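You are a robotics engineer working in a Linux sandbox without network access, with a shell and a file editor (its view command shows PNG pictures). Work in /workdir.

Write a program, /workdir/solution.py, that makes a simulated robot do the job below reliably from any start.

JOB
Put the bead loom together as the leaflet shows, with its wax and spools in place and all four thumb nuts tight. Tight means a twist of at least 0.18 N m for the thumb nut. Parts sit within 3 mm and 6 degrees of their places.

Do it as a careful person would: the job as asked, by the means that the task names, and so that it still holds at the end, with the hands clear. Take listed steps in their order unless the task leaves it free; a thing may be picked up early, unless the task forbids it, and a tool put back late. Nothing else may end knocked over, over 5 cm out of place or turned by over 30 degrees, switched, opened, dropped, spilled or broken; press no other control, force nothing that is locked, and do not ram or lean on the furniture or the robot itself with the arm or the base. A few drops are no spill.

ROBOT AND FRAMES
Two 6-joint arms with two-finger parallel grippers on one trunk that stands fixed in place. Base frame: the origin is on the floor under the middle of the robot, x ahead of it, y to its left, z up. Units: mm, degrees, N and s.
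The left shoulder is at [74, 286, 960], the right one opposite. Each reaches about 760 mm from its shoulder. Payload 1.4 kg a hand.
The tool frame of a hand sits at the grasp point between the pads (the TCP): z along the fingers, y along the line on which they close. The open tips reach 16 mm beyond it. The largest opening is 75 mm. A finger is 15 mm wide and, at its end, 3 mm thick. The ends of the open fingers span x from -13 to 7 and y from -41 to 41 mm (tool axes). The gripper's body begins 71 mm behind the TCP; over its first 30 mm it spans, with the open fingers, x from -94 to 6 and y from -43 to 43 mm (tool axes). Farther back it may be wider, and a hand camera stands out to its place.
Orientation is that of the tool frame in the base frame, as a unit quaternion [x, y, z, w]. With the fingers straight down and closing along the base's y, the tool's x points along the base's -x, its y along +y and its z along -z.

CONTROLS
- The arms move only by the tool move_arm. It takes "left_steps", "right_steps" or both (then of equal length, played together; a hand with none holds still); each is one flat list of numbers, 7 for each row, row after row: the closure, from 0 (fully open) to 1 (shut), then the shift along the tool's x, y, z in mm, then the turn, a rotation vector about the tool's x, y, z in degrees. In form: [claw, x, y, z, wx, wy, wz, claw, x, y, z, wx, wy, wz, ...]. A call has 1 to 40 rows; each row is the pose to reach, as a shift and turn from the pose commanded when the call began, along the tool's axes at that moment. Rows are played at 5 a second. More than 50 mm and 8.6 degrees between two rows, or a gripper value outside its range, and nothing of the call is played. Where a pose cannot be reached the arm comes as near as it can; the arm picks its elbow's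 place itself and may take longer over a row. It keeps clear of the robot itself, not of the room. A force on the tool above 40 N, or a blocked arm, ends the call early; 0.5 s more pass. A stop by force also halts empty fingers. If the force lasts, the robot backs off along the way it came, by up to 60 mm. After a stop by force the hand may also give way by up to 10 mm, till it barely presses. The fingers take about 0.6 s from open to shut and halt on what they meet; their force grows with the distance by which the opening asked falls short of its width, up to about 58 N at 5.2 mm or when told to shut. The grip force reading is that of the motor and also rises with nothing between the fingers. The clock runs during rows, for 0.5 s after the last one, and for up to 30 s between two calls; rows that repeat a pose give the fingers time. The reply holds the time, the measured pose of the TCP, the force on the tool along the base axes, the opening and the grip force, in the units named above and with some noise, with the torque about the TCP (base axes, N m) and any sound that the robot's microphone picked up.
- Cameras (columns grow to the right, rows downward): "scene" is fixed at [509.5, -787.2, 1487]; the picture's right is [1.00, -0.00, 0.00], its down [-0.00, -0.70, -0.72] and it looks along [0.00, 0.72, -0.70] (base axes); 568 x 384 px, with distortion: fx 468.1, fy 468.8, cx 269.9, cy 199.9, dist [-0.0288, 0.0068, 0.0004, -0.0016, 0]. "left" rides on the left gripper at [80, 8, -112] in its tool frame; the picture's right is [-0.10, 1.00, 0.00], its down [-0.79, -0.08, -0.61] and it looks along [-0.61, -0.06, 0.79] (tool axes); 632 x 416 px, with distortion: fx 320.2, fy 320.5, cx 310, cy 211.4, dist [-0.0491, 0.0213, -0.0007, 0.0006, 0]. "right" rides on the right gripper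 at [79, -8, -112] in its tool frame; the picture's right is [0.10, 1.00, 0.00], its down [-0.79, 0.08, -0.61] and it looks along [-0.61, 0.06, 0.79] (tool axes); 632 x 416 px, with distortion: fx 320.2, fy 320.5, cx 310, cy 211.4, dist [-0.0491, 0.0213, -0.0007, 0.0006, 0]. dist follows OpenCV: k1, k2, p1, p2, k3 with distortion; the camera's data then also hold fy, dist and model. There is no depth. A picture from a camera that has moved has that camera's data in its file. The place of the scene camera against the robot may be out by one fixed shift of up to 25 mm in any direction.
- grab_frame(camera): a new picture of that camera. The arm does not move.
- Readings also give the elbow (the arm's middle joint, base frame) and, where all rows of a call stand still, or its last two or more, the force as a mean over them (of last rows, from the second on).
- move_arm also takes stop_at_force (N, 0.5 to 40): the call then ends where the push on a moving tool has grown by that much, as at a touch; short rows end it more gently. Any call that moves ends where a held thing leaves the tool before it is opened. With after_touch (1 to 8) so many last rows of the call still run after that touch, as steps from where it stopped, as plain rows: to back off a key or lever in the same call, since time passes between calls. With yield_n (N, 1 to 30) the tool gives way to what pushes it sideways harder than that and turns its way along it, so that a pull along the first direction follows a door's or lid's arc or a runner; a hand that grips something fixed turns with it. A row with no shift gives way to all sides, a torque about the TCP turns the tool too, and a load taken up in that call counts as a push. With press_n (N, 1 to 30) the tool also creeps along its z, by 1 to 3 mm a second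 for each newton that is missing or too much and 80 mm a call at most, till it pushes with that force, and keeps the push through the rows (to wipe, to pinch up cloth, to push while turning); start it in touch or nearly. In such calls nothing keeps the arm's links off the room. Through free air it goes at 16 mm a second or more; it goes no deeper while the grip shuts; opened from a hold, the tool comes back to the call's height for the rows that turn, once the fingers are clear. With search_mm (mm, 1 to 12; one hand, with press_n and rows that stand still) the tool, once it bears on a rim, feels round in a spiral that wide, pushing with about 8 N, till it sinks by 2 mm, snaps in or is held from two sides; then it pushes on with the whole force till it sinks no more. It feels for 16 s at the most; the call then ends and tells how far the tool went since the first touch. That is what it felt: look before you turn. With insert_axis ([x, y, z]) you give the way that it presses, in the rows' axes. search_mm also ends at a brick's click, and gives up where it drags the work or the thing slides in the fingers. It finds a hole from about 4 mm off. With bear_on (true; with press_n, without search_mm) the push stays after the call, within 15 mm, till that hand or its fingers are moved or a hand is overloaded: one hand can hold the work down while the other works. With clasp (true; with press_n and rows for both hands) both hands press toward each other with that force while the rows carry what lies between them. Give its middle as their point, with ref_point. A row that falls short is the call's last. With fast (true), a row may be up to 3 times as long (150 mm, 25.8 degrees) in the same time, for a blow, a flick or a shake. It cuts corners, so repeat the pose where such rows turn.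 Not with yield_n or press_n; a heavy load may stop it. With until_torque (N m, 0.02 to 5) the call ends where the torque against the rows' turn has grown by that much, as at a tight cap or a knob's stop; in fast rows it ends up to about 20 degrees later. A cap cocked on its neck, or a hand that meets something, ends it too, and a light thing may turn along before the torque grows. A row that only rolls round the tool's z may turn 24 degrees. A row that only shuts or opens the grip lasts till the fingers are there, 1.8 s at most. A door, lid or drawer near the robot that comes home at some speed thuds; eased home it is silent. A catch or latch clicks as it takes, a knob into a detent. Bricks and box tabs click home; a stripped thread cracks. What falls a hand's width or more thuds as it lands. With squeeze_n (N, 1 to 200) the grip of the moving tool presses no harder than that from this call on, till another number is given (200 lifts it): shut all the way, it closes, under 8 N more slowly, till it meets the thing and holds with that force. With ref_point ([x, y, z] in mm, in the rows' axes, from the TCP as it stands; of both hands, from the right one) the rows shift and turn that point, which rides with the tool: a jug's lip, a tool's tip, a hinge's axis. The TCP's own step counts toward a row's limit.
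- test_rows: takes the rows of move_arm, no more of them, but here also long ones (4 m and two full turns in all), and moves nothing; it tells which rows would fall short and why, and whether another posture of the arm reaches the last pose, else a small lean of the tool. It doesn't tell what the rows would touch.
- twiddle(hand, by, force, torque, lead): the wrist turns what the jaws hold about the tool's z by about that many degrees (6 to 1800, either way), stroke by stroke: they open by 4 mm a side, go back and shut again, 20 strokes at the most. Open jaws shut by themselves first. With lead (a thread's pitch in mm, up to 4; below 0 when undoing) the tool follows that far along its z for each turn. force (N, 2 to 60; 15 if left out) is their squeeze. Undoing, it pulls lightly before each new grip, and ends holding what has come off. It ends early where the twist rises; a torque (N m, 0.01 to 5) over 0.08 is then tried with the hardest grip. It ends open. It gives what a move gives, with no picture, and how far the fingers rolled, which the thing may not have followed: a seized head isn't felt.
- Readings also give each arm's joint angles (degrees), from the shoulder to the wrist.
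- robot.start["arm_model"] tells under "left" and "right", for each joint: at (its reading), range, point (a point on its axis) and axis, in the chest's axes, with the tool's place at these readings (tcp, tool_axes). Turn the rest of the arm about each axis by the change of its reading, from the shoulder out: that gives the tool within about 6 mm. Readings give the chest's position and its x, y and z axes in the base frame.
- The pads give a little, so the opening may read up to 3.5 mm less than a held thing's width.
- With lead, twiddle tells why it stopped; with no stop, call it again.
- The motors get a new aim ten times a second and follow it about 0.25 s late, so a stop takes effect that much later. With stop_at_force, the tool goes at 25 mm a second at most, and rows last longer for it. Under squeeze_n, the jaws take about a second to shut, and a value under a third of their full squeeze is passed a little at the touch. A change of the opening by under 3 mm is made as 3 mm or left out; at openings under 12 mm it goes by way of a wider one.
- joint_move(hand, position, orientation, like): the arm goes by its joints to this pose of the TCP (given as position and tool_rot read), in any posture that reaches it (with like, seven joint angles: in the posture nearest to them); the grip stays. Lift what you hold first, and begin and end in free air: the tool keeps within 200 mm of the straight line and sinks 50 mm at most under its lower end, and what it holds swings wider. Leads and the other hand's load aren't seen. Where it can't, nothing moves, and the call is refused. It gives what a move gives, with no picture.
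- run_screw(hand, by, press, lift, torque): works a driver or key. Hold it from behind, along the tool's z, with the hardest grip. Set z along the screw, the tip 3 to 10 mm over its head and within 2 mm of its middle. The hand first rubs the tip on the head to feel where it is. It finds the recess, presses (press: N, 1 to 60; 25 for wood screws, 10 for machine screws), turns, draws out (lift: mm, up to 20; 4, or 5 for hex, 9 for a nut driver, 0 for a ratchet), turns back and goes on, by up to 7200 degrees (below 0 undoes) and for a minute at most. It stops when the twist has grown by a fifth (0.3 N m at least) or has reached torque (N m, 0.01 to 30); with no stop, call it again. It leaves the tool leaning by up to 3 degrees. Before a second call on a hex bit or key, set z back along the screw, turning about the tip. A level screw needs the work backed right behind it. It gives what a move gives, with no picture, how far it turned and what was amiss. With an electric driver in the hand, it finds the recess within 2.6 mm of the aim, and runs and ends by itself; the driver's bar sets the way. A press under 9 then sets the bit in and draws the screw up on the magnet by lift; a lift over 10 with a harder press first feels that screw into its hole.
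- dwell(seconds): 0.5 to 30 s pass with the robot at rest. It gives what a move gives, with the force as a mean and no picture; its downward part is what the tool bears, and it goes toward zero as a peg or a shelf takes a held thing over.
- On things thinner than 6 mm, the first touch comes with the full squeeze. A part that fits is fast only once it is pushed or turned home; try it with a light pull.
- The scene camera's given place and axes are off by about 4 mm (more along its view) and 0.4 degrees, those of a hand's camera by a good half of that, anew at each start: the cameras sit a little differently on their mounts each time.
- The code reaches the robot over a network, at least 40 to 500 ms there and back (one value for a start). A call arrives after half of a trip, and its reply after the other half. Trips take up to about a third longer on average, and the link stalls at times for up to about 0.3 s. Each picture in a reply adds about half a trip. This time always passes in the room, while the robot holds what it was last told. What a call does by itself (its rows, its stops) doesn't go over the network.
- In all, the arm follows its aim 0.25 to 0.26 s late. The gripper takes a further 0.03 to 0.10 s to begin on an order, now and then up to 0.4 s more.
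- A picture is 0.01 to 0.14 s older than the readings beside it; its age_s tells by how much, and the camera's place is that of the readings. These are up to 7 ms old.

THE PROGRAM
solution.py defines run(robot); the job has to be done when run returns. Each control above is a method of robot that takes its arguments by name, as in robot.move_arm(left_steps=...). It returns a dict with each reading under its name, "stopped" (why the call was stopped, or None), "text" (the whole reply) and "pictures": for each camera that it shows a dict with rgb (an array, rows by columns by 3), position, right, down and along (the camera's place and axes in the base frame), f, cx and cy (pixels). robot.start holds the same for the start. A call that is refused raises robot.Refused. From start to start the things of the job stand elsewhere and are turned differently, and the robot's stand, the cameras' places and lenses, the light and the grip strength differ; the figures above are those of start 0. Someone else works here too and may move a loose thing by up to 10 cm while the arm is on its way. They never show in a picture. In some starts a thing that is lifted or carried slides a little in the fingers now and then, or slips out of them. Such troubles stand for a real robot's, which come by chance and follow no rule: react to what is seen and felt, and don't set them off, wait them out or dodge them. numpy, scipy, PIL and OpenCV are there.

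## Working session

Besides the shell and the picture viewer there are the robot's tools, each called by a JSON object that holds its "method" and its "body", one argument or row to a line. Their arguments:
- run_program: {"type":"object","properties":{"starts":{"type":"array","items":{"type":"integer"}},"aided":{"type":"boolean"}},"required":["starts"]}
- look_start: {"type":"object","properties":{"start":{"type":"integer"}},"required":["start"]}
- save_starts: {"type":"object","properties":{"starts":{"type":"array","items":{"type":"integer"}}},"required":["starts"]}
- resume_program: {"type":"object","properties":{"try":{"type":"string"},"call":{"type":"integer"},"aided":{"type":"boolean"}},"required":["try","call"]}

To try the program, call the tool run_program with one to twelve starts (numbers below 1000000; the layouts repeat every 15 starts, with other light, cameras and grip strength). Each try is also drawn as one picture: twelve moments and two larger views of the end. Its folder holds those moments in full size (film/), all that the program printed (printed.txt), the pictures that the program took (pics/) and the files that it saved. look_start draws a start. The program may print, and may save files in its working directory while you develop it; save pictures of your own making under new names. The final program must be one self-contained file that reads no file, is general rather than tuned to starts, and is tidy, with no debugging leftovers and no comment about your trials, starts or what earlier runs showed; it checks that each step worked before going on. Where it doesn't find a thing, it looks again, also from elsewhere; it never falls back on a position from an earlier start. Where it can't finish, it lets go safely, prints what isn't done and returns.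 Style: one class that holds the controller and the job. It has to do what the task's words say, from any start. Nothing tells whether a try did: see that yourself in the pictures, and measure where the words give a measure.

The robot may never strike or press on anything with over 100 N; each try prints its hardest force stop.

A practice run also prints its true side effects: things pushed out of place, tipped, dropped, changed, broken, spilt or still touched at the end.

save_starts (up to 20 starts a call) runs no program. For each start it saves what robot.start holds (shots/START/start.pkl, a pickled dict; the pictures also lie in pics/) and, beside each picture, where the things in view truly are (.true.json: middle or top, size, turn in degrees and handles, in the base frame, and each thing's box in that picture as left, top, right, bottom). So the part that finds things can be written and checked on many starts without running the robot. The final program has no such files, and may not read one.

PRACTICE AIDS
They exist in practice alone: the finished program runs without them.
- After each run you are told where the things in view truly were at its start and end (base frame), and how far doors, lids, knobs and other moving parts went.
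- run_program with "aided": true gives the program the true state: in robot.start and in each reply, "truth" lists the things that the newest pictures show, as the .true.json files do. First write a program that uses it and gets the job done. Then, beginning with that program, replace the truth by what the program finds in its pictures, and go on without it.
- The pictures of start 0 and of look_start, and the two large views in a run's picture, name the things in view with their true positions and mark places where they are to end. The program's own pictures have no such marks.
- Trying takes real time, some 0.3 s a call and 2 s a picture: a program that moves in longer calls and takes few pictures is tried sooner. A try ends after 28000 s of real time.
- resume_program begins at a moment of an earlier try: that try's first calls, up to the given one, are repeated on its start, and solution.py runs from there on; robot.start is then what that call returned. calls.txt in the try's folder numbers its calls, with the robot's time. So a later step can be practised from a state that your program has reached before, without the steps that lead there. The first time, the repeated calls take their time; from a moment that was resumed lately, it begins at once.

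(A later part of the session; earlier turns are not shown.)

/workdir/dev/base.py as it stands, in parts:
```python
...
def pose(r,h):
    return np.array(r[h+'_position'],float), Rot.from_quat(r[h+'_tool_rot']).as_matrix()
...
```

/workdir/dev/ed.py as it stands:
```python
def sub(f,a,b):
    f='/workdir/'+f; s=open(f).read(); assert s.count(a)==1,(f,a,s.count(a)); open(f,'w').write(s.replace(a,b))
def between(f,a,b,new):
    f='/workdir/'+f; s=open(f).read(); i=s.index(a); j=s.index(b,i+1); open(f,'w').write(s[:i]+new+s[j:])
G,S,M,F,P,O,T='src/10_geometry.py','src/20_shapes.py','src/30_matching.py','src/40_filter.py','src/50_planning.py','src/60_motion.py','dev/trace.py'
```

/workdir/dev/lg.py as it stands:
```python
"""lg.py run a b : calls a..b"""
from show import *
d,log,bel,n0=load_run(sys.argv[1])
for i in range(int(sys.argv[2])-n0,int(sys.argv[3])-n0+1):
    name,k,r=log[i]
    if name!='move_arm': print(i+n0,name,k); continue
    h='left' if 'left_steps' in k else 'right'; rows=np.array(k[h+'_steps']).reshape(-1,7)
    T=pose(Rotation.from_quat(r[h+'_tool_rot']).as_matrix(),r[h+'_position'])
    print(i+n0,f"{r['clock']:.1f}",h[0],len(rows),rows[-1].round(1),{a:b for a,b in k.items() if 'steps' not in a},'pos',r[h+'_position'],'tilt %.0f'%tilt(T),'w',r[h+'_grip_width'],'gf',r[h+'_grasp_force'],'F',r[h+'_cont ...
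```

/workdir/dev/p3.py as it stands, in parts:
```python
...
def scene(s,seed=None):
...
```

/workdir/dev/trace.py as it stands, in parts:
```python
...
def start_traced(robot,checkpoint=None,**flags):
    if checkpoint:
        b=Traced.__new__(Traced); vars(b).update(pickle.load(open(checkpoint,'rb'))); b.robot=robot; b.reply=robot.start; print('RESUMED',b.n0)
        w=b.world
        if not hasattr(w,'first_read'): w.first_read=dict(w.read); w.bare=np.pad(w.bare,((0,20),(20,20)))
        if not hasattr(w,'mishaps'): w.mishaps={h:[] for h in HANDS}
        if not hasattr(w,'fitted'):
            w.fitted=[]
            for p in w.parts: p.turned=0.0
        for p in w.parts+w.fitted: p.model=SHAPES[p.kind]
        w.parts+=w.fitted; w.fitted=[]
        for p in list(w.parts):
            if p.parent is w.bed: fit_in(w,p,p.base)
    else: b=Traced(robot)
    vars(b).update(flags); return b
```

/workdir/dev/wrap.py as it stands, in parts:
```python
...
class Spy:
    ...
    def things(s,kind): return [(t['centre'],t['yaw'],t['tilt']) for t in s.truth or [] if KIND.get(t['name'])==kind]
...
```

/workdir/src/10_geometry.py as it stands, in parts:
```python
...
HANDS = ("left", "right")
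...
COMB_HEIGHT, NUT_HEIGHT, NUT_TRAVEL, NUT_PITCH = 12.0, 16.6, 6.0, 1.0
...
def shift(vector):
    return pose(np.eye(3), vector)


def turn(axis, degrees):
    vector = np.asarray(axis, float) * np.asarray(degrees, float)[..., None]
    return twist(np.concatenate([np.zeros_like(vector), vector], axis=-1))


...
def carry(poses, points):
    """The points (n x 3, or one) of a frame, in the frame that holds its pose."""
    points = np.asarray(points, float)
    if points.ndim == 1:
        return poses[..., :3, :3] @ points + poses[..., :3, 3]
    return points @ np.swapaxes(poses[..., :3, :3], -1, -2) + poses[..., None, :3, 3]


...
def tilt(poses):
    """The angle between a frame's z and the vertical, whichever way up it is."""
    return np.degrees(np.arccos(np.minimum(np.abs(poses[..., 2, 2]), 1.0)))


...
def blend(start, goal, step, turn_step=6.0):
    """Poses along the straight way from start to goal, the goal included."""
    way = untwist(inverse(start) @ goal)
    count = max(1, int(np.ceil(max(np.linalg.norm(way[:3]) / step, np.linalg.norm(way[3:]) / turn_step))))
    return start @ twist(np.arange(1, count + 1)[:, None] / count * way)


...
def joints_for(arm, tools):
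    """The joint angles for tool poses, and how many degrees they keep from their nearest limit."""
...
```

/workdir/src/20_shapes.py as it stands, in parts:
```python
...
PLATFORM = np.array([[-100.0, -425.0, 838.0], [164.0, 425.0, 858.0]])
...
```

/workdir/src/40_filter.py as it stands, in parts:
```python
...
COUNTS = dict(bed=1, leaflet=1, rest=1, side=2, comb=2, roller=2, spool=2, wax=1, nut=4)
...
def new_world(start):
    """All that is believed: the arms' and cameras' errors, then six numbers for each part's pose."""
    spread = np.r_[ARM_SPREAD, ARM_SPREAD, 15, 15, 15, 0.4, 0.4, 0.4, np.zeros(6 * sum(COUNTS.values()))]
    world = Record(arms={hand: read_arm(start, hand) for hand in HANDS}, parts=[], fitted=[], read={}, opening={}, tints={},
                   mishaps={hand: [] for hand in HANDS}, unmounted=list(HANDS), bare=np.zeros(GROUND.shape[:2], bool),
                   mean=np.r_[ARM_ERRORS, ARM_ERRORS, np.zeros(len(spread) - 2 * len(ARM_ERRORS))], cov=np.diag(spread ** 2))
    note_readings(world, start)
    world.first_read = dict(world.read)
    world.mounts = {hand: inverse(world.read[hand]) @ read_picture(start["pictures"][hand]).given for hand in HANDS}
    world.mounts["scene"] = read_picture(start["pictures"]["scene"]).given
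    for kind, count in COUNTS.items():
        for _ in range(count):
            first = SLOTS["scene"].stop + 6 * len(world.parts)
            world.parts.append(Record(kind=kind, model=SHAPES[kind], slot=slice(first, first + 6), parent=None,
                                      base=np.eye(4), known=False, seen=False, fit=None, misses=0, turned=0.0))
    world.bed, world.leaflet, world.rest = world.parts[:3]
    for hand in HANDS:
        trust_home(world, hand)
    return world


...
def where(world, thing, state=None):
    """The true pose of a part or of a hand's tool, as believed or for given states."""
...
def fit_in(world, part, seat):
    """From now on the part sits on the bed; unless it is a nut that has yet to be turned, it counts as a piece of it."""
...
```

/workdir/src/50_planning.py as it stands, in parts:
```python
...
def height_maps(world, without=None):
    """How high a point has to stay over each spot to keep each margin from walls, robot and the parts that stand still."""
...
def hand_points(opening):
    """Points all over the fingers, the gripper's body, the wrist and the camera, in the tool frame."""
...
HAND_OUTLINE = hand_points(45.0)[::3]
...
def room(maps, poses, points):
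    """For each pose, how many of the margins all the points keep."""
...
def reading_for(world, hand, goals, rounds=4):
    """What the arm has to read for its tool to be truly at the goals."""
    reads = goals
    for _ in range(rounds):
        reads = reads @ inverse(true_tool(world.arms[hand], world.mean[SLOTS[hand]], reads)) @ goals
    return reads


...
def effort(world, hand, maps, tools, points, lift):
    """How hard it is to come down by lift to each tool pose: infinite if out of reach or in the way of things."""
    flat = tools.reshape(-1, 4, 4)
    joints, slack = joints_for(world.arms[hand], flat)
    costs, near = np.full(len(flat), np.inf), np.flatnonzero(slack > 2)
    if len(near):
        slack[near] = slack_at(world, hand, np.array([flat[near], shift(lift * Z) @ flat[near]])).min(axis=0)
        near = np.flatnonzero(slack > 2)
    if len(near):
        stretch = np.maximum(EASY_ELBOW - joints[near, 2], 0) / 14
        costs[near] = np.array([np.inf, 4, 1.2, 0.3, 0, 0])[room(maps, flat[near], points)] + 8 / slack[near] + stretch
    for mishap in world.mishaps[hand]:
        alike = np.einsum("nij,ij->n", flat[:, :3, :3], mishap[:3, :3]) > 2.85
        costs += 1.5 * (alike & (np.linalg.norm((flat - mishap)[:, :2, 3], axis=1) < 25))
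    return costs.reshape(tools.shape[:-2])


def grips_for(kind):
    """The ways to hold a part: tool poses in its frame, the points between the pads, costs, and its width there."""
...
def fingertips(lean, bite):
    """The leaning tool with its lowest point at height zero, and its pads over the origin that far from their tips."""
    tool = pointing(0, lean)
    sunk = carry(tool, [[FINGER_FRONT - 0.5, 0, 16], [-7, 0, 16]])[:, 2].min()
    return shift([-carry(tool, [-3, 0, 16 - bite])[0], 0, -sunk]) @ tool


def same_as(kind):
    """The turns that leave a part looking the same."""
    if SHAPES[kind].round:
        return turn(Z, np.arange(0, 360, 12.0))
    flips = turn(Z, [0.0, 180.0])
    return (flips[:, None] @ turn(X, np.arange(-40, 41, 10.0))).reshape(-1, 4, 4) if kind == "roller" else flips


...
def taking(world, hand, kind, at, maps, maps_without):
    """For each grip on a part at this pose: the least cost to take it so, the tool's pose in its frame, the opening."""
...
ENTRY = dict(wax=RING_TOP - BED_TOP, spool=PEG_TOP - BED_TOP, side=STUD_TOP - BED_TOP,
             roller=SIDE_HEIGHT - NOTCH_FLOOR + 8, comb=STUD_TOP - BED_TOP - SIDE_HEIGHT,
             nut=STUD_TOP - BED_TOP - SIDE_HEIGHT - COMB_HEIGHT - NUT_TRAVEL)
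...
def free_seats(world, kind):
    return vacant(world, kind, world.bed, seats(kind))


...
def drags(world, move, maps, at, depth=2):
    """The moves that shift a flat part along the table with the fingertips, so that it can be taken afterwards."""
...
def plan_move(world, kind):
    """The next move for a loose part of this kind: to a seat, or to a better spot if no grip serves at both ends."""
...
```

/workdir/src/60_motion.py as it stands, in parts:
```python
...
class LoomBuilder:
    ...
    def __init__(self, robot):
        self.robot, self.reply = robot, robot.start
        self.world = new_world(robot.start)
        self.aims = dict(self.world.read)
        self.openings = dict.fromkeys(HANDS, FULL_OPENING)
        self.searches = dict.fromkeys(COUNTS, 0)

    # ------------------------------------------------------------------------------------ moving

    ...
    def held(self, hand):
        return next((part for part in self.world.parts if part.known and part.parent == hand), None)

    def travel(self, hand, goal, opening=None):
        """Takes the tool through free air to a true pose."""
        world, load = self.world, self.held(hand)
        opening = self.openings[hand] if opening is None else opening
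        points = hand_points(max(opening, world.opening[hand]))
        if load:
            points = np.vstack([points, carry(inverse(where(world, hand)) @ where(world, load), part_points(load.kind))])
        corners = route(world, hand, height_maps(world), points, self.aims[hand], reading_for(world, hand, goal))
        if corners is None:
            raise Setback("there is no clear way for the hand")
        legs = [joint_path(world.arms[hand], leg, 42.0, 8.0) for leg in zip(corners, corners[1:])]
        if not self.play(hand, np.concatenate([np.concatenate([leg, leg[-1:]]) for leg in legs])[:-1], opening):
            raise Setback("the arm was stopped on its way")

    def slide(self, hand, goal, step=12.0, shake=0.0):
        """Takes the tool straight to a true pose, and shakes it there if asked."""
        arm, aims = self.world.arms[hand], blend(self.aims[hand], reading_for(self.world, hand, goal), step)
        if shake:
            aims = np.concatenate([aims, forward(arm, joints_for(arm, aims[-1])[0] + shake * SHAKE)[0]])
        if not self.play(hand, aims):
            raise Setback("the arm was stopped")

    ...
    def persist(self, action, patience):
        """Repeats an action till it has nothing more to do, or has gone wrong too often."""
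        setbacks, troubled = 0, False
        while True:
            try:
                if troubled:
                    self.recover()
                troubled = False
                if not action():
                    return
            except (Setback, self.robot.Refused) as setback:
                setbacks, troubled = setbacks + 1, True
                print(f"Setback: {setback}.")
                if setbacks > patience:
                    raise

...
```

```bash
cd /workdir/dev && cat > /tmp/e.py <<'EOF'
from ed import *
sub(O,'''        self.searches = dict.fromkeys(COUNTS, 0)
''','''        self.searches = dict.fromkeys(COUNTS, 0)
        self.errand = None
''')
sub(O,'''        world, load = self.world, self.held(hand)
        opening =''','''        world, load, self.errand = self.world, self.held(hand), (hand, goal)
        opening =''')
sub(O,'''        arm, aims = self.world.arms[hand], blend(self.aims[hand], reading_for(self.world, hand, goal), step)
''','''        arm, self.errand = self.world.arms[hand], (hand, goal)
        aims = blend(self.aims[hand], reading_for(self.world, hand, goal), step)
''')
sub(O,'''                print(f"Setback: {setback}.")
''','''                print(f"Setback: {setback}.")
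                self.world.mishaps.append(self.errand)
''')
sub(O,"self.errand = None","self.errand = (None, None)")
sub(F,"mishaps={hand: [] for hand in HANDS}, ","mishaps=[], ")
sub(T,"w.mishaps={h:[] for h in HANDS}","w.mishaps=[]")
sub(P,'''    for mishap in world.mishaps[hand]:
''','''    for mishap in [tool for owner, tool in world.mishaps if owner == hand]:
''')
sub(P,'''    """How hard it is to come down by lift to each tool pose: infinite if out of reach or in the way of things."""''',
'''    """How hard it is to come down by lift to each tool pose.

    It is infinite if out of reach or in the way of things, and higher where something has gone wrong before.
    """''')
EOF
PYTHONPATH=. python3 /tmp/e.py; nproc; (for s in 0 1 2 3 4 5 6 7 8 9 10 11 12 13 14; do echo $s; done | xargs -P 8 -I{} sh -c 'OMP_NUM_THREADS=1 python3 p3.py {} > /tmp/p3_{}.txt 2>&1'); for s in 0 1 2 3 4 5 6 7 8 9 10 11 12 13 14; do cat /tmp/p3_$s.txt | cut -c1-260; done
```

```text
2
== layout 0 leaflet True [626. 181.]
   wax r c1.1 l14 o-5 e72
   spool r c1.7 l20 o-6 e57 | r c1.9 l26 o-6 e56
   side l c1.4 l14 o-27 e78 k0 y-0 | l c1.4 l20 o-28 e85 k0 y0
   roller l c1.6 l10 o-12 e141 | r c4.1 l0 o-23 e63
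   comb DRAG right c9.6 l52 [671. -89.]->[626. -49.] j[ 6. 83. 40.  7. 73. 76.] | l c4.3 l44 o-24 e52 k0 y0 | DRAG right c8.0 l52 [ 729. -364.]->[ 614. -366.] j[ -3.  78.  51.  -1.  87. -92.] | r c5.2 l44 o-10 e48 k0 y-15
   nut r c1.0 l0 o-3 e121 [left 244 l0] | r c1.1 l0 o-3 e98 [right 240 l0] | l c1.2 l0 o-3 e83 [left 240 l0] | r c6.2 l55 o-10 e33 [right 132 l36]
   time 67
== layout 1 leaflet True [729. 221.]
   wax l c1.4 l20 o-6 e55
   spool l c1.0 l0 o-3 e112 | l c1.6 l20 o-6 e63
   side l c4.4 l26 o-28 e50 k16 y-0 | r c6.0 l50 o-30 e56 k-16 y0
   roller l c0.8 l8 o-4 e99 | l c0.9 l14 o-5 e99
   comb l c1.3 l8 o-5 e68 k0 y0 | r c3.6 l50 o-11 e140 k0 y-0
   nut l c1.2 l0 o-3 e128 [left 236 l10] | l c1.1 l0 o-3 e135 [left 244 l0] | l c1.0 l0 o-3 e127 [left 244 l0] | l c1.1 l0 o-3 e96 [left 244 l0]
   time 34
== layout 2 leaflet True [556. 227.]
   wax r c1.9 l32 o-8 e56
   spool r c1.5 l20 o-6 e73 | r c2.6 l38 o-7 e53
   side l c1.5 l20 o-28 e74 k0 y-0 | l c2.7 l38 o-29 e59 k0 y0
   roller l c1.2 l10 o-2 e138 | r c1.4 l20 o-6 e62
   comb r c2.9 l44 o-10 e53 k0 y0 | r c7.3 l50 o-11 e51 k0 y30
   nut r c1.3 l0 o-3 e77 [right 232 l10] | l c1.2 l0 o-3 e84 [left 240 l0] | r c1.2 l20 o-6 e77 [left 244 l0] | r c2.1 l32 o-8 e69 [right 112 l36]
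   time 32
== layout 3 leaflet True [623. 215.]
   wax r c1.2 l20 o-6 e102
   spool l c1.4 l14 o-5 e67 | r c3.3 l50 o-8 e55
   side l c1.2 l14 o-27 e111 k0 y-0 | l c3.5 l50 o-30 e57 k0 y0
   roller l c1.5 l10 o-12 e139 | l c6.6 l20 o10 e138 SPOT[410. 379.] | l c1.4 l14 o-5 e112
   comb r c1.9 l26 o-8 e62 k0 y0 | r c2.4 l32 o-23 e59 k0 y0
   nut r c1.2 l0 o-3 e114 [right 232 l10] | l c1.1 l0 o-3 e100 [left 240 l0] | l c1.1 l0 o-3 e88 [left 244 l0] | r c2.0 l32 o-8 e123 [left 108 l44]
   time 64
== layout 4 leaflet True [647. 141.]
   wax r c1.2 l14 o-5 e62
   spool r c1.2 l0 o-3 e76 | r c1.8 l26 o-6 e61
   side l c1.0 l14 o17 e112 k0 y-0 | l c3.6 l50 o-30 e54 k0 y0
   roller l c1.4 l10 o-2 e144 | l c1.5 l8 o-14 e139
   comb r c4.1 l32 o-9 e53 k0 y-15 | r c7.6 l44 o18 e55 k0 y30
   nut r c1.1 l8 o-4 e121 [left 244 l0] | l c1.2 l0 o-3 e66 [left 244 l0] | r c1.0 l20 o-6 e125 [right 244 l0] | r c2.5 l38 o-9 e59 [right 144 l20]
   time 36
== layout 5 leaflet True [710. -87.]
   wax r c1.6 l26 o-7 e56
   spool r c1.0 l0 o-3 e113 | r c1.6 l20 o-6 e61
   side r c2.0 l32 o-29 e60 k0 y0 | r c5.4 l38 o-29 e48 k-16 y-0
   roller l c1.0 l14 o-5 e95 | r c2.3 l38 o3 e54
   comb r c1.5 l14 o-6 e84 k0 y0 | r c1.1 l8 o-5 e113 k0 y-0
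   nut r c1.1 l0 o-3 e125 [right 244 l0] | r c1.1 l0 o-3 e132 [right 236 l10] | r c1.0 l0 o-3 e123 [right 240 l0] | r c1.6 l20 o-6 e124 [right 120 l28]
   time 35
== layout 6 leaflet True [709. 194.]
   wax l c0.8 l0 o-3 e127
   spool l c1.1 l0 o-3 e91 | r c1.9 l26 o-6 e121
   side l c3.7 l14 o-27 e57 k-16 y-0 | r c5.5 l44 o-30 e51 k-16 y-0
   roller l c0.9 l8 o-4 e84 | l c1.1 l20 o-6 e96
   comb r c2.1 l26 o-8 e73 k0 y0 | l c5.6 l38 o5 e43 k0 y15
   nut r c1.5 l10 o-1 e108 [left 244 l0] | l c1.4 l10 o-1 e128 [left 148 l28] | l c1.2 l0 o-3 e96 [left 232 l10] | l c1.1 l0 o-3 e79 [left 244 l0]
   time 36
== layout 7 leaflet True [724. 102.]
   wax r c1.1 l20 o-6 e121
   spool r c1.2 l0 o-3 e129 | l c1.4 l0 o-3 e59
   side r c3.5 l38 o-29 e50 k-8 y0 | l c4.7 l14 o-27 e46 k-16 y-0
   roller l c0.7 l8 o-4 e118 | l c1.2 l20 o-6 e132
   comb r c1.5 l20 o-7 e77 k0 y0 | r c2.3 l32 o-9 e63 k0 y-0
   nut l c1.2 l0 o-3 e115 [left 232 l10] | r c1.1 l0 o-3 e115 [right 240 l0] | l c1.2 l0 o-3 e69 [left 244 l0] | r c2.8 l38 o-9 e50 [right 136 l36]
   time 32
== layout 8 leaflet True [714. 134.]
   wax l c1.0 l0 o-3 e60
   spool l c1.3 l0 o-3 e63 | r c1.8 l26 o-6 e124
   side l c5.0 l20 o-28 e42 k-16 y-0 | l c6.0 l55 o-30 e40 k8 y0
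   roller l c0.8 l8 o-4 e100 | l c1.0 l20 o-6 e110
   comb r c1.9 l26 o-8 e98 k0 y0 | l c2.2 l32 o-9 e52 k0 y-0
   nut l c1.5 l10 o-1 e107 [left 148 l28] | l c1.0 l0 o-3 e97 [left 244 l0] | l c1.3 l10 o-1 e123 [left 236 l10] | l c1.3 l0 o-3 e69 [left 244 l0]
   time 36
== layout 9 leaflet True [660. 277.]
   wax l c0.9 l8 o-4 e68
   spool l c1.0 l0 o-3 e132 | l c1.2 l0 o-3 e63
   side l c1.6 l14 o17 e64 k-8 y-0 | l c3.0 l32 o-29 e49 k8 y0
   roller l c0.8 l8 o-4 e116 | l c0.7 l8 o-4 e113
   comb r c1.8 l26 o-8 e124 k0 y0 | l c6.3 l50 o-25 e47 k0 y15
   nut l c1.0 l0 o-3 e91 [left 248 l0] | l c1.2 l0 o-3 e71 [left 244 l0] | r c2.1 l26 o-7 e65 [left 240 l0] | l c1.5 l20 o-6 e65 [left 244 l0]
   time 35
== layout 10 leaflet True [614. 192.]
   wax r c1.1 l14 o-5 e101
   spool r c1.4 l10 o-2 e84 | r c1.5 l10 o-2 e72
   side l c0.9 l14 o17 e123 k0 y0 | l c2.0 l32 o-29 e59 k0 y-0
   roller l c6.4 l20 o20 e138 SPOT[421. 460.] | l c1.2 l20 o-6 e101 | l c1.5 l10 o-12 e138
   comb r c1.8 l26 o-8 e71 k0 y0 | DRAG right c6.4 l32 [638. -69.]->[586.  33.] j[ 9. 75. 43. 31. 80. 74.] | l c3.0 l44 o-24 e75 k0 y-0
   nut r c1.1 l0 o-3 e117 [right 236 l10] | l c1.1 l0 o-3 e96 [left 244 l0] | l c1.3 l0 o-3 e64 [left 244 l0] | r c2.0 l26 o-7 e72 [left 136 l36]
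   time 54
== layout 11 leaflet True [ 681. -119.]
   wax r c1.0 l0 o-3 e104
   spool r c1.3 l10 o-2 e136 | r c1.1 l20 o-6 e130
   side r c1.1 l14 o17 e71 k0 y-0 | l c1.8 l20 o-28 e57 k0 y0
   roller l c1.3 l8 o-14 e132 | l c0.8 l8 o-4 e133
   comb r c1.1 l8 o-5 e118 k0 y0 | r c5.1 l44 o-10 e50 k0 y-15
   nut r c1.1 l0 o-3 e103 [right 232 l10] | r c1.0 l0 o-3 e125 [right 244 l0] | r c1.4 l10 o-1 e147 [left 244 l0] | l c1.4 l14 o-5 e73 [left 236 l10]
   time 35
== layout 12 leaflet True [733. 108.]
   wax l c0.8 l0 o-3 e112
   spool r c1.3 l10 o-2 e125 | l c1.9 l26 o-6 e53
   side r c2.8 l32 o-29 e51 k-8 y-0 | l c3.9 l14 o-27 e55 k-16 y0
   roller l c0.8 l8 o-4 e90 | l c1.1 l20 o-6 e105
   comb r c1.4 l14 o-6 e117 k0 y-0 | r c3.4 l50 o-11 e118 k0 y0
   nut r c1.1 l0 o-3 e125 [right 244 l0] | l c1.0 l0 o-3 e121 [left 244 l0] | r c1.6 l20 o-6 e126 [right 124 l28] | l c1.6 l20 o-6 e65 [left 236 l10]
   time 33
== layout 13 leaflet True [ 631. -194.]
   wax r c0.6 l0 o-3 e128
   spool r c1.0 l0 o-3 e115 | r c1.0 l0 o-3 e91
   side r c1.0 l14 o17 e75 k0 y-0 | r c2.0 l14 o-27 e55 k-8 y0
   roller l c1.3 l10 o-12 e101 | r c1.3 l0 o-13 e58
   comb r c1.0 l8 o-5 e107 k0 y-0 | r c1.4 l14 o-6 e62 k0 y0
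   nut r c1.6 l20 o1 e126 [right 252 l0] | r c1.9 l14 o-5 e146 [right 244 l0] | r c1.9 l8 o-4 e152 [right 244 l0] | STUCK [ 217. -278.] take [np.float64(inf), np.float64(inf)] put [np.float64(0.5), np.float64(0.5)] [right 244 l0]
   time 38
== layout 14 leaflet True [731. -52.]
   wax r c1.4 l20 o-6 e81
   spool r c1.4 l10 o-2 e120 | r c1.9 l26 o-6 e132
   side r c4.3 l26 o-28 e50 k-16 y-0 | l c6.1 l14 o-27 e52 k-23 y-0
   roller l c0.8 l8 o-4 e94 | l c1.1 l20 o-6 e109
   comb r c1.5 l20 o-7 e100 k0 y0 | r c2.6 l38 o-9 e108 k0 y-0
   nut r c1.1 l0 o-3 e125 [left 236 l10] | l c1.1 l0 o-3 e116 [left 232 l10] | l c1.1 l0 o-3 e79 [left 244 l0] | l c3.3 l50 o-10 e59 [right 120 l36]
   time 13
```

```bash
cd /workdir/dev && cat > /tmp/t.py <<'EOF'
from p3 import *
w=scene(13); p=[p for p in w.parts if p.kind=='nut' and abs(where(w,p)[0,3]-217)<3][0]
maps=height_maps(w); g=grips_for('nut'); at=where(w,p)
print([(q.kind,where(w,q)[:2,3].round()) for q in w.parts if np.linalg.norm(where(w,q)[:2,3]-at[:2,3])<200])
for hand in HANDS:
    arm=w.arms[hand]
    T=(at@same_as('nut')[:,None]@g.poses).reshape(-1,4,4)
    R=reading_for(w,hand,T); J,s=joints_for(arm,R); s=np.minimum(s,joints_for(arm,T)[1])
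    R2=reading_for(w,hand,shift(25*Z)@T); s2=joints_for(arm,R2)[1]
    def gaps(R):
        pts=carry(R,HAND_OUTLINE); d=np.linalg.norm(pts-np.clip(pts,*PLATFORM),axis=-1); c=carry(R,[87.,0,-118])
        return d.min(-1)-19,HAND_OUTLINE[d.argmin(-1)],np.linalg.norm((c-arm.base)[:,:2],axis=1)-88
    a,pt,c=gaps(R); a2,_,c2=gaps(R2); rm=room(maps,T,hand_points(45))
    sc=np.minimum.reduce([s,s2,a,c,a2,c2])
    for i in np.argsort(-sc)[:12]: print(hand,'lean %.0f'%tilt(T[i]),J[i].round(),'slack %.1f %.1f plat %.0f %.0f col %.0f %.0f room %d'%(s[i],s2[i],a[i],a2[i],c[i],c2[i],rm[i]),pt[i].round())
print(w.arms['right'].limits)
EOF
PYTHONPATH=.:$PYTHONPATH python3 /tmp/t.py; grep -n "219. -280\|217.0, -278" ../runs/028_start28/trace.txt | head -3 | cut -c1-200; python3 lg.py 028_start28 358 366 | cut -c1-260
```

```text
[('bed', array([ 360., -210.])), ('nut', array([ 209., -410.])), ('nut', array([ 217., -278.])), ('nut', array([ 241., -224.])), ('nut', array([ 241., -148.]))]
left lean 55 [ 64.  72.  50.  29.  39. -55.] slack 13.0 13.1 plat 3 8 col 448 447 room 0 [-68. -47. -45.]
left lean 50 [ 65.  74.  44.  37.  44. -57.] slack 9.9 9.8 plat -2 5 col 448 447 room 0 [-68. -47. -45.]
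left lean 55 [ 65.  63.  70.   6.  47. -39.] slack 23.0 23.1 plat -5 2 col 418 418 room 0 [-68. -47. -45.]
left lean 50 [ 66.  64.  64.  15.  50. -41.] slack 20.2 20.1 plat -9 -2 col 418 418 room 0 [-68. -47. -45.]
left lean 44 [ 67.  77.  34.  46.  49. -58.] slack 4.7 4.0 plat -9 0 col 448 448 room 2 [-68. -47. -45.]
left lean 20 [ 67.  73.  43.  51.  73. 128.] slack -10.3 -10.2 plat 0 -2 col 541 540 room 3 [  6.  47. -66.]
left lean 55 [ 67.  59.  81.  -8.  56. -26.] slack 28.7 28.8 plat -10 -6 col 392 392 room 0 [-68. -47. -45.]
left lean 50 [ 68.  60.  76.   1.  59. -28.] slack 26.0 25.9 plat -13 -8 col 393 392 room 1 [-68. -47. -45.]
left lean 44 [ 68.  67.  56.  26.  55. -43.] slack 16.1 15.8 plat -13 -5 col 419 419 room 0 [-68. -47. -45.]
left lean 38 [ 68.  86.  14.  61.  56. -59.] slack -12.6 -14.2 plat -13 -2 col 452 451 room 0 [-82. -45. -52.]
left lean 55 [ 70.  56.  88. -18.  67. -16.] slack 32.2 32.3 plat -14 -13 col 373 373 room 0 [-68. -47. -45.]
left lean 50 [ 70.  57.  83.  -8.  69. -17.] slack 29.5 29.4 plat -15 -13 col 373 373 room 0 [-68. -47. -45.]
right lean 20 [  9.  30. 133.  38.  90.  -2.] slack 42.4 43.1 plat 17 33 col 29 29 room 0 [  72.   10. -106.]
right lean 20 [ 14.  30. 133.  38.  93.  -9.] slack 41.8 42.5 plat 17 23 col 31 31 room 0 [  72.   10. -106.]
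right lean 20 [  5.  30. 133.  38.  88.   5.] slack 42.2 42.9 plat 17 40 col 30 30 room 0 [  83.  -10. -106.]
right lean 20 [ -5.  28. 135.  36.  83.  19.] slack 39.5 40.2 plat 17 24 col 38 38 room 0 [  83.  -10. -106.]
right lean 20 [ -0.  29. 134.  37.  86.  12.] slack 41.2 41.9 plat 16 32 col 33 33 room 0 [  83.  -10. -106.]
right lean 20 [ -9.  27. 138.  33.  81.  26.] slack 37.1 37.8 plat 17 15 col 44 44 room 0 [  83.  -10. -106.]
right lean 20 [ 19.  29. 135.  36.  95. -16.] slack 40.5 41.2 plat 18 15 col 35 35 room 2 [  72.   10. -106.]
right lean 20 [ 23.  28. 137.  35.  98. -23.] slack 38.4 39.1 plat 11 7 col 40 41 room 3 [  6.  47. -66.]
right lean 20 [-13.  25. 141.  31.  79.  34.] slack 34.0 34.7 plat 10 6 col 52 52 room 2 [  6. -47. -66.]
right lean 10 [ -6.  18. 146.  25.  85.  31.] slack 28.7 30.1 plat 5 6 col 32 32 room 0 [  83.  -10. -106.]
right lean 10 [ -2.  19. 144.  26.  86.  23.] slack 30.6 31.9 plat 4 15 col 20 20 room 0 [  72.   10. -106.]
right lean 10 [  2.  20. 143.  27.  87.  14.] slack 31.9 33.1 plat 3 24 col 11 11 room 0 [  72.   10. -106.]
[[-148.  173.]
 [ -88.  118.]
 [   2.  175.]
 [ -88.   88.]
 [   2.  178.]
 [-118.  118.]]
214:[355 605s] TAKE nut right cost 2.1 lean 0 grip [-3.  0. 22.] askew  at [ 219. -280.  740.] -> seat [ 80. -50.] true ([217.0, -278.0, 748.0], 119.0, 0)
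219:[358 615s] TAKE nut right cost 2.1 lean 0 grip [-3.  0. 22.] askew  at [ 219. -280.  740.] -> seat [ 80. -50.] true ([217.0, -278.0, 748.0], 119.0, 0)
224:[361 622s] TAKE nut right cost 2.1 lean 0 grip [-3.  0. 22.] askew  at [ 219. -280.  740.] -> seat [ 80. -50.] true ([217.0, -278.0, 748.0], 119.0, 0)
358 615.2 r 8 [ 0.4 -3.7  0.7 -1.4 -0.1 -0.6 -0.2] {} pos [256.0, -276.4, 895.2] tilt 15 w 44.8 gf 0.1 F [1.4, -1.1, 0.6] J [  4. -18. 139.  45.  90.  11.] 
359 616.6 r 3 [  0.4  59.7 -11.1  58.6   4.3  18.    4.5] {} pos [235.9, -277.4, 851.2] tilt 4 w 44.8 gf 0.1 F [1.4, -0.1, 3.6] J [  4.  -8. 142.  42.  90.  13.] 
360 619.4 r 11 [  0.4  -3.6   0.6 -46.4   0.    0.    0. ] {} pos [232.8, -277.7, 894.3] tilt 3 w 44.8 gf 0.1 F [0.1, 0.6, 0.3] J [  4. -12. 134.  54.  90.  13.] 
361 621.7 r 8 [ 0.4 -2.4  0.4 -2.3 -0.2 -0.9 -0.2] {} pos [235.1, -278.1, 897.7] tilt 4 w 44.8 gf 0.1 F [-0.6, 0.7, -0.6] J [  4. -12. 134.  54.  90.  13.] 
362 623.1 r 2 [ 0.4 27.9 -5.9 72.7  1.8  7.7  2. ] {} pos [222.5, -278.0, 839.3] tilt 2 w 44.8 gf 0.0 F [5.0, -1.0, 3.3] J [  4.  -3. 142.  43.  90.  15.] 
363 626.4 r 13 [  0.4   1.4  -0.8 -60.1   0.    0.   -0. ] {} pos [218.4, -279.5, 896.8] tilt 3 w 44.8 gf 0.1 F [-1.0, 0.2, -0.1] J [  4. -10. 133.  59.  90.  14.] 
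364 628.6 r 8 [ 0.4 -2.8  1.4 -2.  -0.  -0.5 -0.2] {} pos [220.6, -278.5, 898.4] tilt 2 w 44.8 gf 0.1 F [-1.3, 0.2, 0.0] J [  4. -10. 133.  59.  90.  14.] 
365 630.0 r 2 [ 0.4  6.3 -1.5 75.8  0.4  1.8  0.6] {} pos [219.6, -277.9, 842.9] tilt 3 w 44.8 gf 0.1 F [-3.1, -0.1, 1.8] J [  4.  -3. 141.  44.  90.  15.] 
366 633.1 r 12 [  0.4   2.2  -0.7 -56.7   0.    0.   -0. ] {} pos [217.5, -279.6, 897.6] tilt 3 w 44.8 gf 0.2 F [0.9, 0.8, -0.3] J [  3.  -9. 133.  60.  90.  14.] 
```

{"method": "look_start", "body": {
  "start": 13
}}

```text
clock: 0.0
left_position: [270.9, -40.2, 983.6]
left_tool_rot: [0.002, 1.0, -0.003, 0.005]
left_contact_force: [-0.8, -0.6, 0.0]
left_wrist_torque: [-0.02, 0.01, 0.0]
left_grip_width: 74.9
left_grasp_force: 0.0
left_joint angles: [53.3, 36.1, 0.0, 55.9, 87.4, 90.3, 53.1]
left_elbow: [165.1, 159.1, 1173.0]
right_position: [311.7, -376.8, 1024.2]
right_tool_rot: [-0.003, 1.0, 0.003, -0.009]
right_contact_force: [-0.1, 0.5, 0.8]
right_wrist_torque: [-0.02, 0.01, 0.02]
right_grip_width: 74.9
right_grasp_force: 0.1
right_joint angles: [-14.5, 9.0, 0.0, 84.9, 87.1, 89.9, -14.9]
right_elbow: [118.9, -314.9, 1221.0]
chest position: [0.1, -0.1, 960.1]
chest axes: [[1.0, -0.0002, 0.0], [0.0002, 1.0, 0.0], [0.0, 0.0, 1.0]]
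pictures: runs/030_start13/pics/000_scene.png, runs/030_start13/pics/000_right.png, runs/030_start13/pics/000_left.png
```

View /workdir/runs/030_start13/pics/000_scene.png

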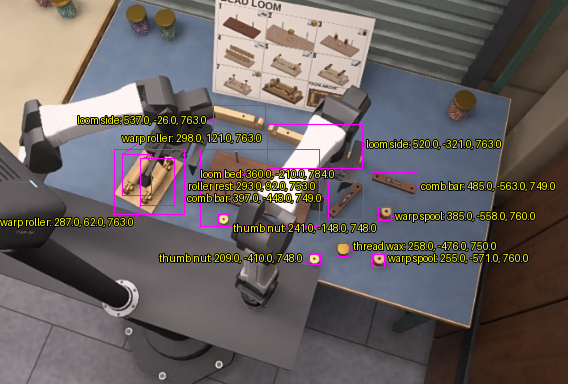

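```bash
cd /workdir/dev && cat > /tmp/t.py <<'EOF'
from p3 import *
w=scene(13); p=[p for p in w.parts if p.kind=='nut' and abs(where(w,p)[0,3]-217)<3][0]
for k in ENTRY:
    for q in [q for q in w.parts if q.kind==k and q is not p]:
        q.turned=1; fit_in(w,q,free_seats(w,k)[0])
maps=height_maps(w); at=where(w,p)
hand='right'; arm=w.arms[hand]
for ask in (0,8,-8,15,-15):
  for lean in (-36,-30,-25,-20,-15,-10,0,10,20,32,44,55):
    G=shift([0,0,11])@turn(X,ask)@shift([0,0,NUT_HEIGHT-22])@fingertips(lean,5.5)
    T=(at@turn(Z,np.arange(0,360,4.))@G).reshape(-1,4,4)
    R=reading_for(w,hand,T); J,s=joints_for(arm,R); s=np.minimum(s,joints_for(arm,T)[1])
    R2=reading_for(w,hand,shift(25*Z)@T); s2=joints_for(arm,R2)[1]
    def gaps(R):
        pts=carry(R,HAND_OUTLINE); d=np.linalg.norm(pts-np.clip(pts,*PLATFORM),axis=-1); c=carry(R,[87.,0,-118])
        return d.min(-1)-19,HAND_OUTLINE[d.argmin(-1)],np.linalg.norm((c-arm.base)[:,:2],axis=1)-88
    a,pt,c=gaps(R); a2,_,c2=gaps(R2); rm=room(maps,T,hand_points(45))
    sc=np.minimum.reduce([s,s2,a,c,a2,c2])-100*(rm==0)
    for i in np.argsort(-sc)[:1]: 
      if sc[i]>-10: print(ask,'lean',lean,'yaw',i*4,J[i].round(),'slack %.1f %.1f plat %.0f %.0f col %.0f %.0f room %d'%(s[i],s2[i],a[i],a2[i],c[i],c2[i],rm[i]),pt[i].round(),(sc>2).sum())
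EOF
PYTHONPATH=.:$PYTHONPATH python3 /tmp/t.py
```

```text
0 lean -36 yaw 160 [-33.  34. 142.  30.  64.  42.] slack 32.7 32.5 plat -2 -9 col 70 70 room 2 [  6. -44. -78.] 0
0 lean -30 yaw 320 [ 39.  32. 138.  34. 108. -36.] slack 36.8 36.9 plat -3 -9 col 66 66 room 2 [  6.  44. -94.] 0
0 lean -25 yaw 164 [-26.  24. 148.  25.  71.  49.] slack 27.4 28.0 plat -4 -9 col 69 70 room 1 [  6. -44. -78.] 0
0 lean 0 yaw 284 [ 15.  10. 153.  17.  90. -28.] slack 21.6 23.5 plat -9 -6 col 10 11 room 1 [  94.  -20. -106.] 0
8 lean -20 yaw 320 [ 31.  26. 140.  33.  99. -48.] slack 34.8 35.5 plat 0 -2 col 82 83 room 1 [  6.  47. -66.] 0
8 lean -15 yaw 320 [ 28.  22. 143.  30.  96. -52.] slack 31.9 32.9 plat -1 -3 col 81 82 room 1 [  6.  47. -66.] 0
8 lean -10 yaw 320 [ 25.  19. 146.  28.  93. -55.] slack 29.2 30.4 plat -2 -4 col 81 81 room 1 [  6.  47. -66.] 0
8 lean 0 yaw 308 [ 15.  14. 150.  24.  85. -53.] slack 25.4 27.0 plat -4 -5 col 65 65 room 1 [  6.  47. -66.] 0
8 lean 10 yaw 332 [ 10.   9. 153.  24.  79. -81.] slack 21.7 23.7 plat -4 -7 col 106 107 room 3 [-60.  47. -59.] 0
8 lean 20 yaw 332 [  0.   9. 153.  26.  70. -91.] slack 21.8 23.8 plat -4 -6 col 113 113 room 3 [-68.  47. -45.] 0
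8 lean 32 yaw 336 [ -11.   15.  150.   33.   61. -108.] slack 10.4 10.5 plat -5 -5 col 126 126 room 2 [-68.  47. -45.] 0
8 lean 44 yaw 336 [ -20.   24.  145.   41.   54. -121.] slack -3.4 -3.3 plat -3 -4 col 129 129 room 2 [-48.  47. -45.] 0
-8 lean -20 yaw 156 [-22.  22. 148.  27.  76.  62.] slack 27.3 28.1 plat -2 -5 col 97 97 room 2 [  6. -47. -66.] 0
-8 lean -15 yaw 156 [-18.  19. 150.  26.  80.  67.] slack 25.5 26.6 plat -2 -5 col 100 101 room 2 [  6. -47. -66.] 0
-8 lean -10 yaw 160 [-13.  16. 150.  25.  84.  68.] slack 25.0 26.4 plat -2 -4 col 100 101 room 1 [  6. -47. -66.] 0
-8 lean 0 yaw 160 [ -4.  12. 152.  24.  92.  77.] slack 22.6 24.3 plat -4 -6 col 108 108 room 2 [  6. -47. -66.] 0
-8 lean 10 yaw 152 [  4.   9. 153.  27. 100.  93.] slack 21.9 23.9 plat -4 -7 col 128 128 room 3 [ -0. -47. -66.] 0
-8 lean 20 yaw 148 [ 13.  12. 150.  32. 107. 107.] slack 11.3 11.3 plat -6 -6 col 142 143 room 3 [-68. -47. -45.] 0
-8 lean 32 yaw 144 [ 23.  19. 144.  41. 114. 122.] slack -4.1 -4.0 plat -6 -5 col 157 157 room 3 [-68. -47. -45.] 0
```

```bash
cd /workdir/dev && cat > /tmp/t.py <<'EOF'
from p3 import *
for seed in (None,1,2,3):
    w=scene(13,seed); p=[p for p in w.parts if p.kind=='nut' and abs(where(w,p)[0,3]-217)<3][0]
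    def takecost(): 
        maps=height_maps(w); return [round(float(taking(w,h,'nut',where(w,p),maps,maps).costs.min()),1) for h in HANDS]
    print('seed',seed,'start',takecost())
    for k in ENTRY:
        for q in [q for q in w.parts if q.kind==k and q is not p]:
            q.turned=1; fit_in(w,q,free_seats(w,k)[0])
        print(k,takecost(),end=' ')
    maps=height_maps(w); wo=height_maps(w,p); at=where(w,p)
    m=plan_move(w,'nut')
    print()
    for d in drags(w,m,wo,at,1): print(d.hand,round(d.cost,1),d.place[:2,3].round(),'lean',tilt(d.take).round(),joints_for(w.arms[d.hand],at@d.take)[0].round())
EOF
PYTHONPATH=.:$PYTHONPATH python3 /tmp/t.py
```

```text
seed None start [inf, 1.7]
wax [inf, 1.7] spool [inf, 1.7] side [inf, inf] roller [inf, inf] comb [inf, inf] nut [inf, inf] 
seed 1 start [inf, 1.1]
wax [inf, 1.1] spool [inf, 1.1] side [inf, inf] roller [inf, inf] comb [inf, inf] nut [inf, inf] 
seed 2 start [inf, 2.0]
wax [inf, 2.0] spool [inf, 2.0] side [inf, inf] roller [inf, inf] comb [inf, inf] nut [inf, inf] 
seed 3 start [inf, 1.7]
wax [inf, 1.7] spool [inf, 1.7] side [inf, inf] roller [inf, inf] comb [inf, inf] nut [inf, inf] 
```

```bash
cd /workdir && for d in runs/02[4-8]_*; do grep -H SURVEY $d/trace.txt | sed 's/SURVEY.*unknown/ /' ; done; grep -E "TAKE|Setback|Giving" runs/028_start25/trace.txt | cut -c1-170 | head -24
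```

```text
runs/024_start17/trace.txt:[15 24s]   ['spool']
runs/024_start18/trace.txt:[16 34s]   []
runs/024_start4/trace.txt:[16 30s]   []
runs/027_start16/trace.txt:[16 27s]   []
runs/027_start21/trace.txt:[16 23s]   []
runs/027_start22/trace.txt:[16 30s]   []
runs/027_start23/trace.txt:[16 29s]   ['side']
runs/028_start20/trace.txt:[16 34s]   ['side']
runs/028_start24/trace.txt:[16 34s]   ['side']
runs/028_start25/trace.txt:[16 31s]   []
runs/028_start26/trace.txt:[16 41s]   []
runs/028_start27/trace.txt:[16 36s]   ['side']
runs/028_start28/trace.txt:[16 32s]   []
runs/028_start29/trace.txt:[16 29s]   []
runs/028_start30/trace.txt:[16 32s]   []
[16 31s] TAKE wax right cost 1.1 lean 14 grip [-5.  0. 26.] askew  at [ 470. -243.  740.] -> seat [0. 0.] true ([468.0, -243.0, 750.0], 130.0, 0)
[35 62s] TAKE spool right cost 1.5 lean 10 grip [-2.  0. 36.] askew  at [ 532. -261.  740.] -> seat [-49.   0.] true ([530.0, -261.0, 760.0], -78.0, 0)
[59 102s] TAKE spool right cost 1.4 lean 10 grip [-2.  0. 36.] askew  at [ 483. -169.  740.] -> seat [49.  0.] true ([482.0, -170.0, 760.0], 139.0, 0)
[83 143s] TAKE side left cost 0.9 lean 14 grip [17.  0. 39.] askew [0. 0.] at [373. 302. 740.] -> seat [  0. -50.] true ([373.0, 300.0, 763.0], -60.0, 0)
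[115 199s] TAKE side left cost 2.0 lean 32 grip [-29.   0.  39.] askew [0. 0.] at [620.  74. 740.] -> seat [ 0. 50.] true ([620.0, 71.0, 763.0], 139.0, 0)
[145 248s] TAKE roller left cost 2.0 lean 0 grip [-3.  0.  7.] askew [ 0. 10.] at [206. 218. 763.] -> seat [-118.    0.] true ([206.0, 214.0, 763.0], -53.0, 8)
[169 288s] TAKE roller left cost 2.2 lean 8 grip [-14.   0.   8.] askew [0. 0.] at [243. 170. 763.] -> seat [118.   0.] true ([243.0, 167.0, 763.0], -53.0, 8)
[190 323s] TAKE comb right cost 1.8 lean 26 grip [-8.  0. 20.] askew [-0.  0.] at [ 601. -356.  740.] -> seat [80.  0.] true ([599.0, -357.0, 749.0], -77.0, 0)
[224 396s] TAKE comb left cost 2.8 lean 38 grip [-23.   0.  19.] askew [0. 0.] at [596.  28. 740.] -> seat [-80.   0.] true ([595.0, 27.0, 749.0], 26.0, 0)
[259 454s] TAKE nut right cost 1.1 lean 0 grip [-3.  0. 22.] askew  at [317. -98. 740.] -> seat [ 80. -50.] true ([316.0, -100.0, 748.0], 18.0, 0)
[296 515s] TAKE nut left cost 1.0 lean 0 grip [-3.  0. 22.] askew  at [264.  -5. 740.] -> seat [-80.  50.] true ([264.0, -7.0, 748.0], 65.0, 0)
Setback: the arm was stopped.
[301 533s] TAKE nut left cost 1.0 lean 0 grip [-3.  0. 22.] askew  at [264.  -5. 740.] -> seat [-80.  50.] true ([264.0, -7.0, 748.0], 65.0, 0)
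Setback: the arm was stopped.
[306 543s] TAKE nut left cost 1.0 lean 0 grip [-3.  0. 22.] askew  at [264.  -4. 740.] -> seat [-80.  50.] true ([264.0, -7.0, 748.0], 65.0, 0)
Setback: the arm was stopped.
[310 551s] TAKE nut left cost 1.0 lean 0 grip [-3.  0. 22.] askew  at [264.  -5. 740.] -> seat [-80.  50.] true ([264.0, -7.0, 748.0], 65.0, 0)
Setback: the arm was stopped.
[315 561s] TAKE nut left cost 1.0 lean 0 grip [-3.  0. 22.] askew  at [264.  -5. 740.] -> seat [-80.  50.] true ([264.0, -7.0, 748.0], 65.0, 0)
Setback: the arm was stopped.
[320 571s] TAKE nut left cost 1.0 lean 0 grip [-3.  0. 22.] askew  at [264.  -5. 740.] -> seat [-80.  50.] true ([264.0, -7.0, 748.0], 65.0, 0)
Setback: the arm was stopped.
[325 581s] TAKE nut left cost 1.0 lean 0 grip [-3.  0. 22.] askew  at [264.  -5. 740.] -> seat [-80.  50.] true ([264.0, -7.0, 748.0], 65.0, 0)
Setback: the arm was stopped.
```

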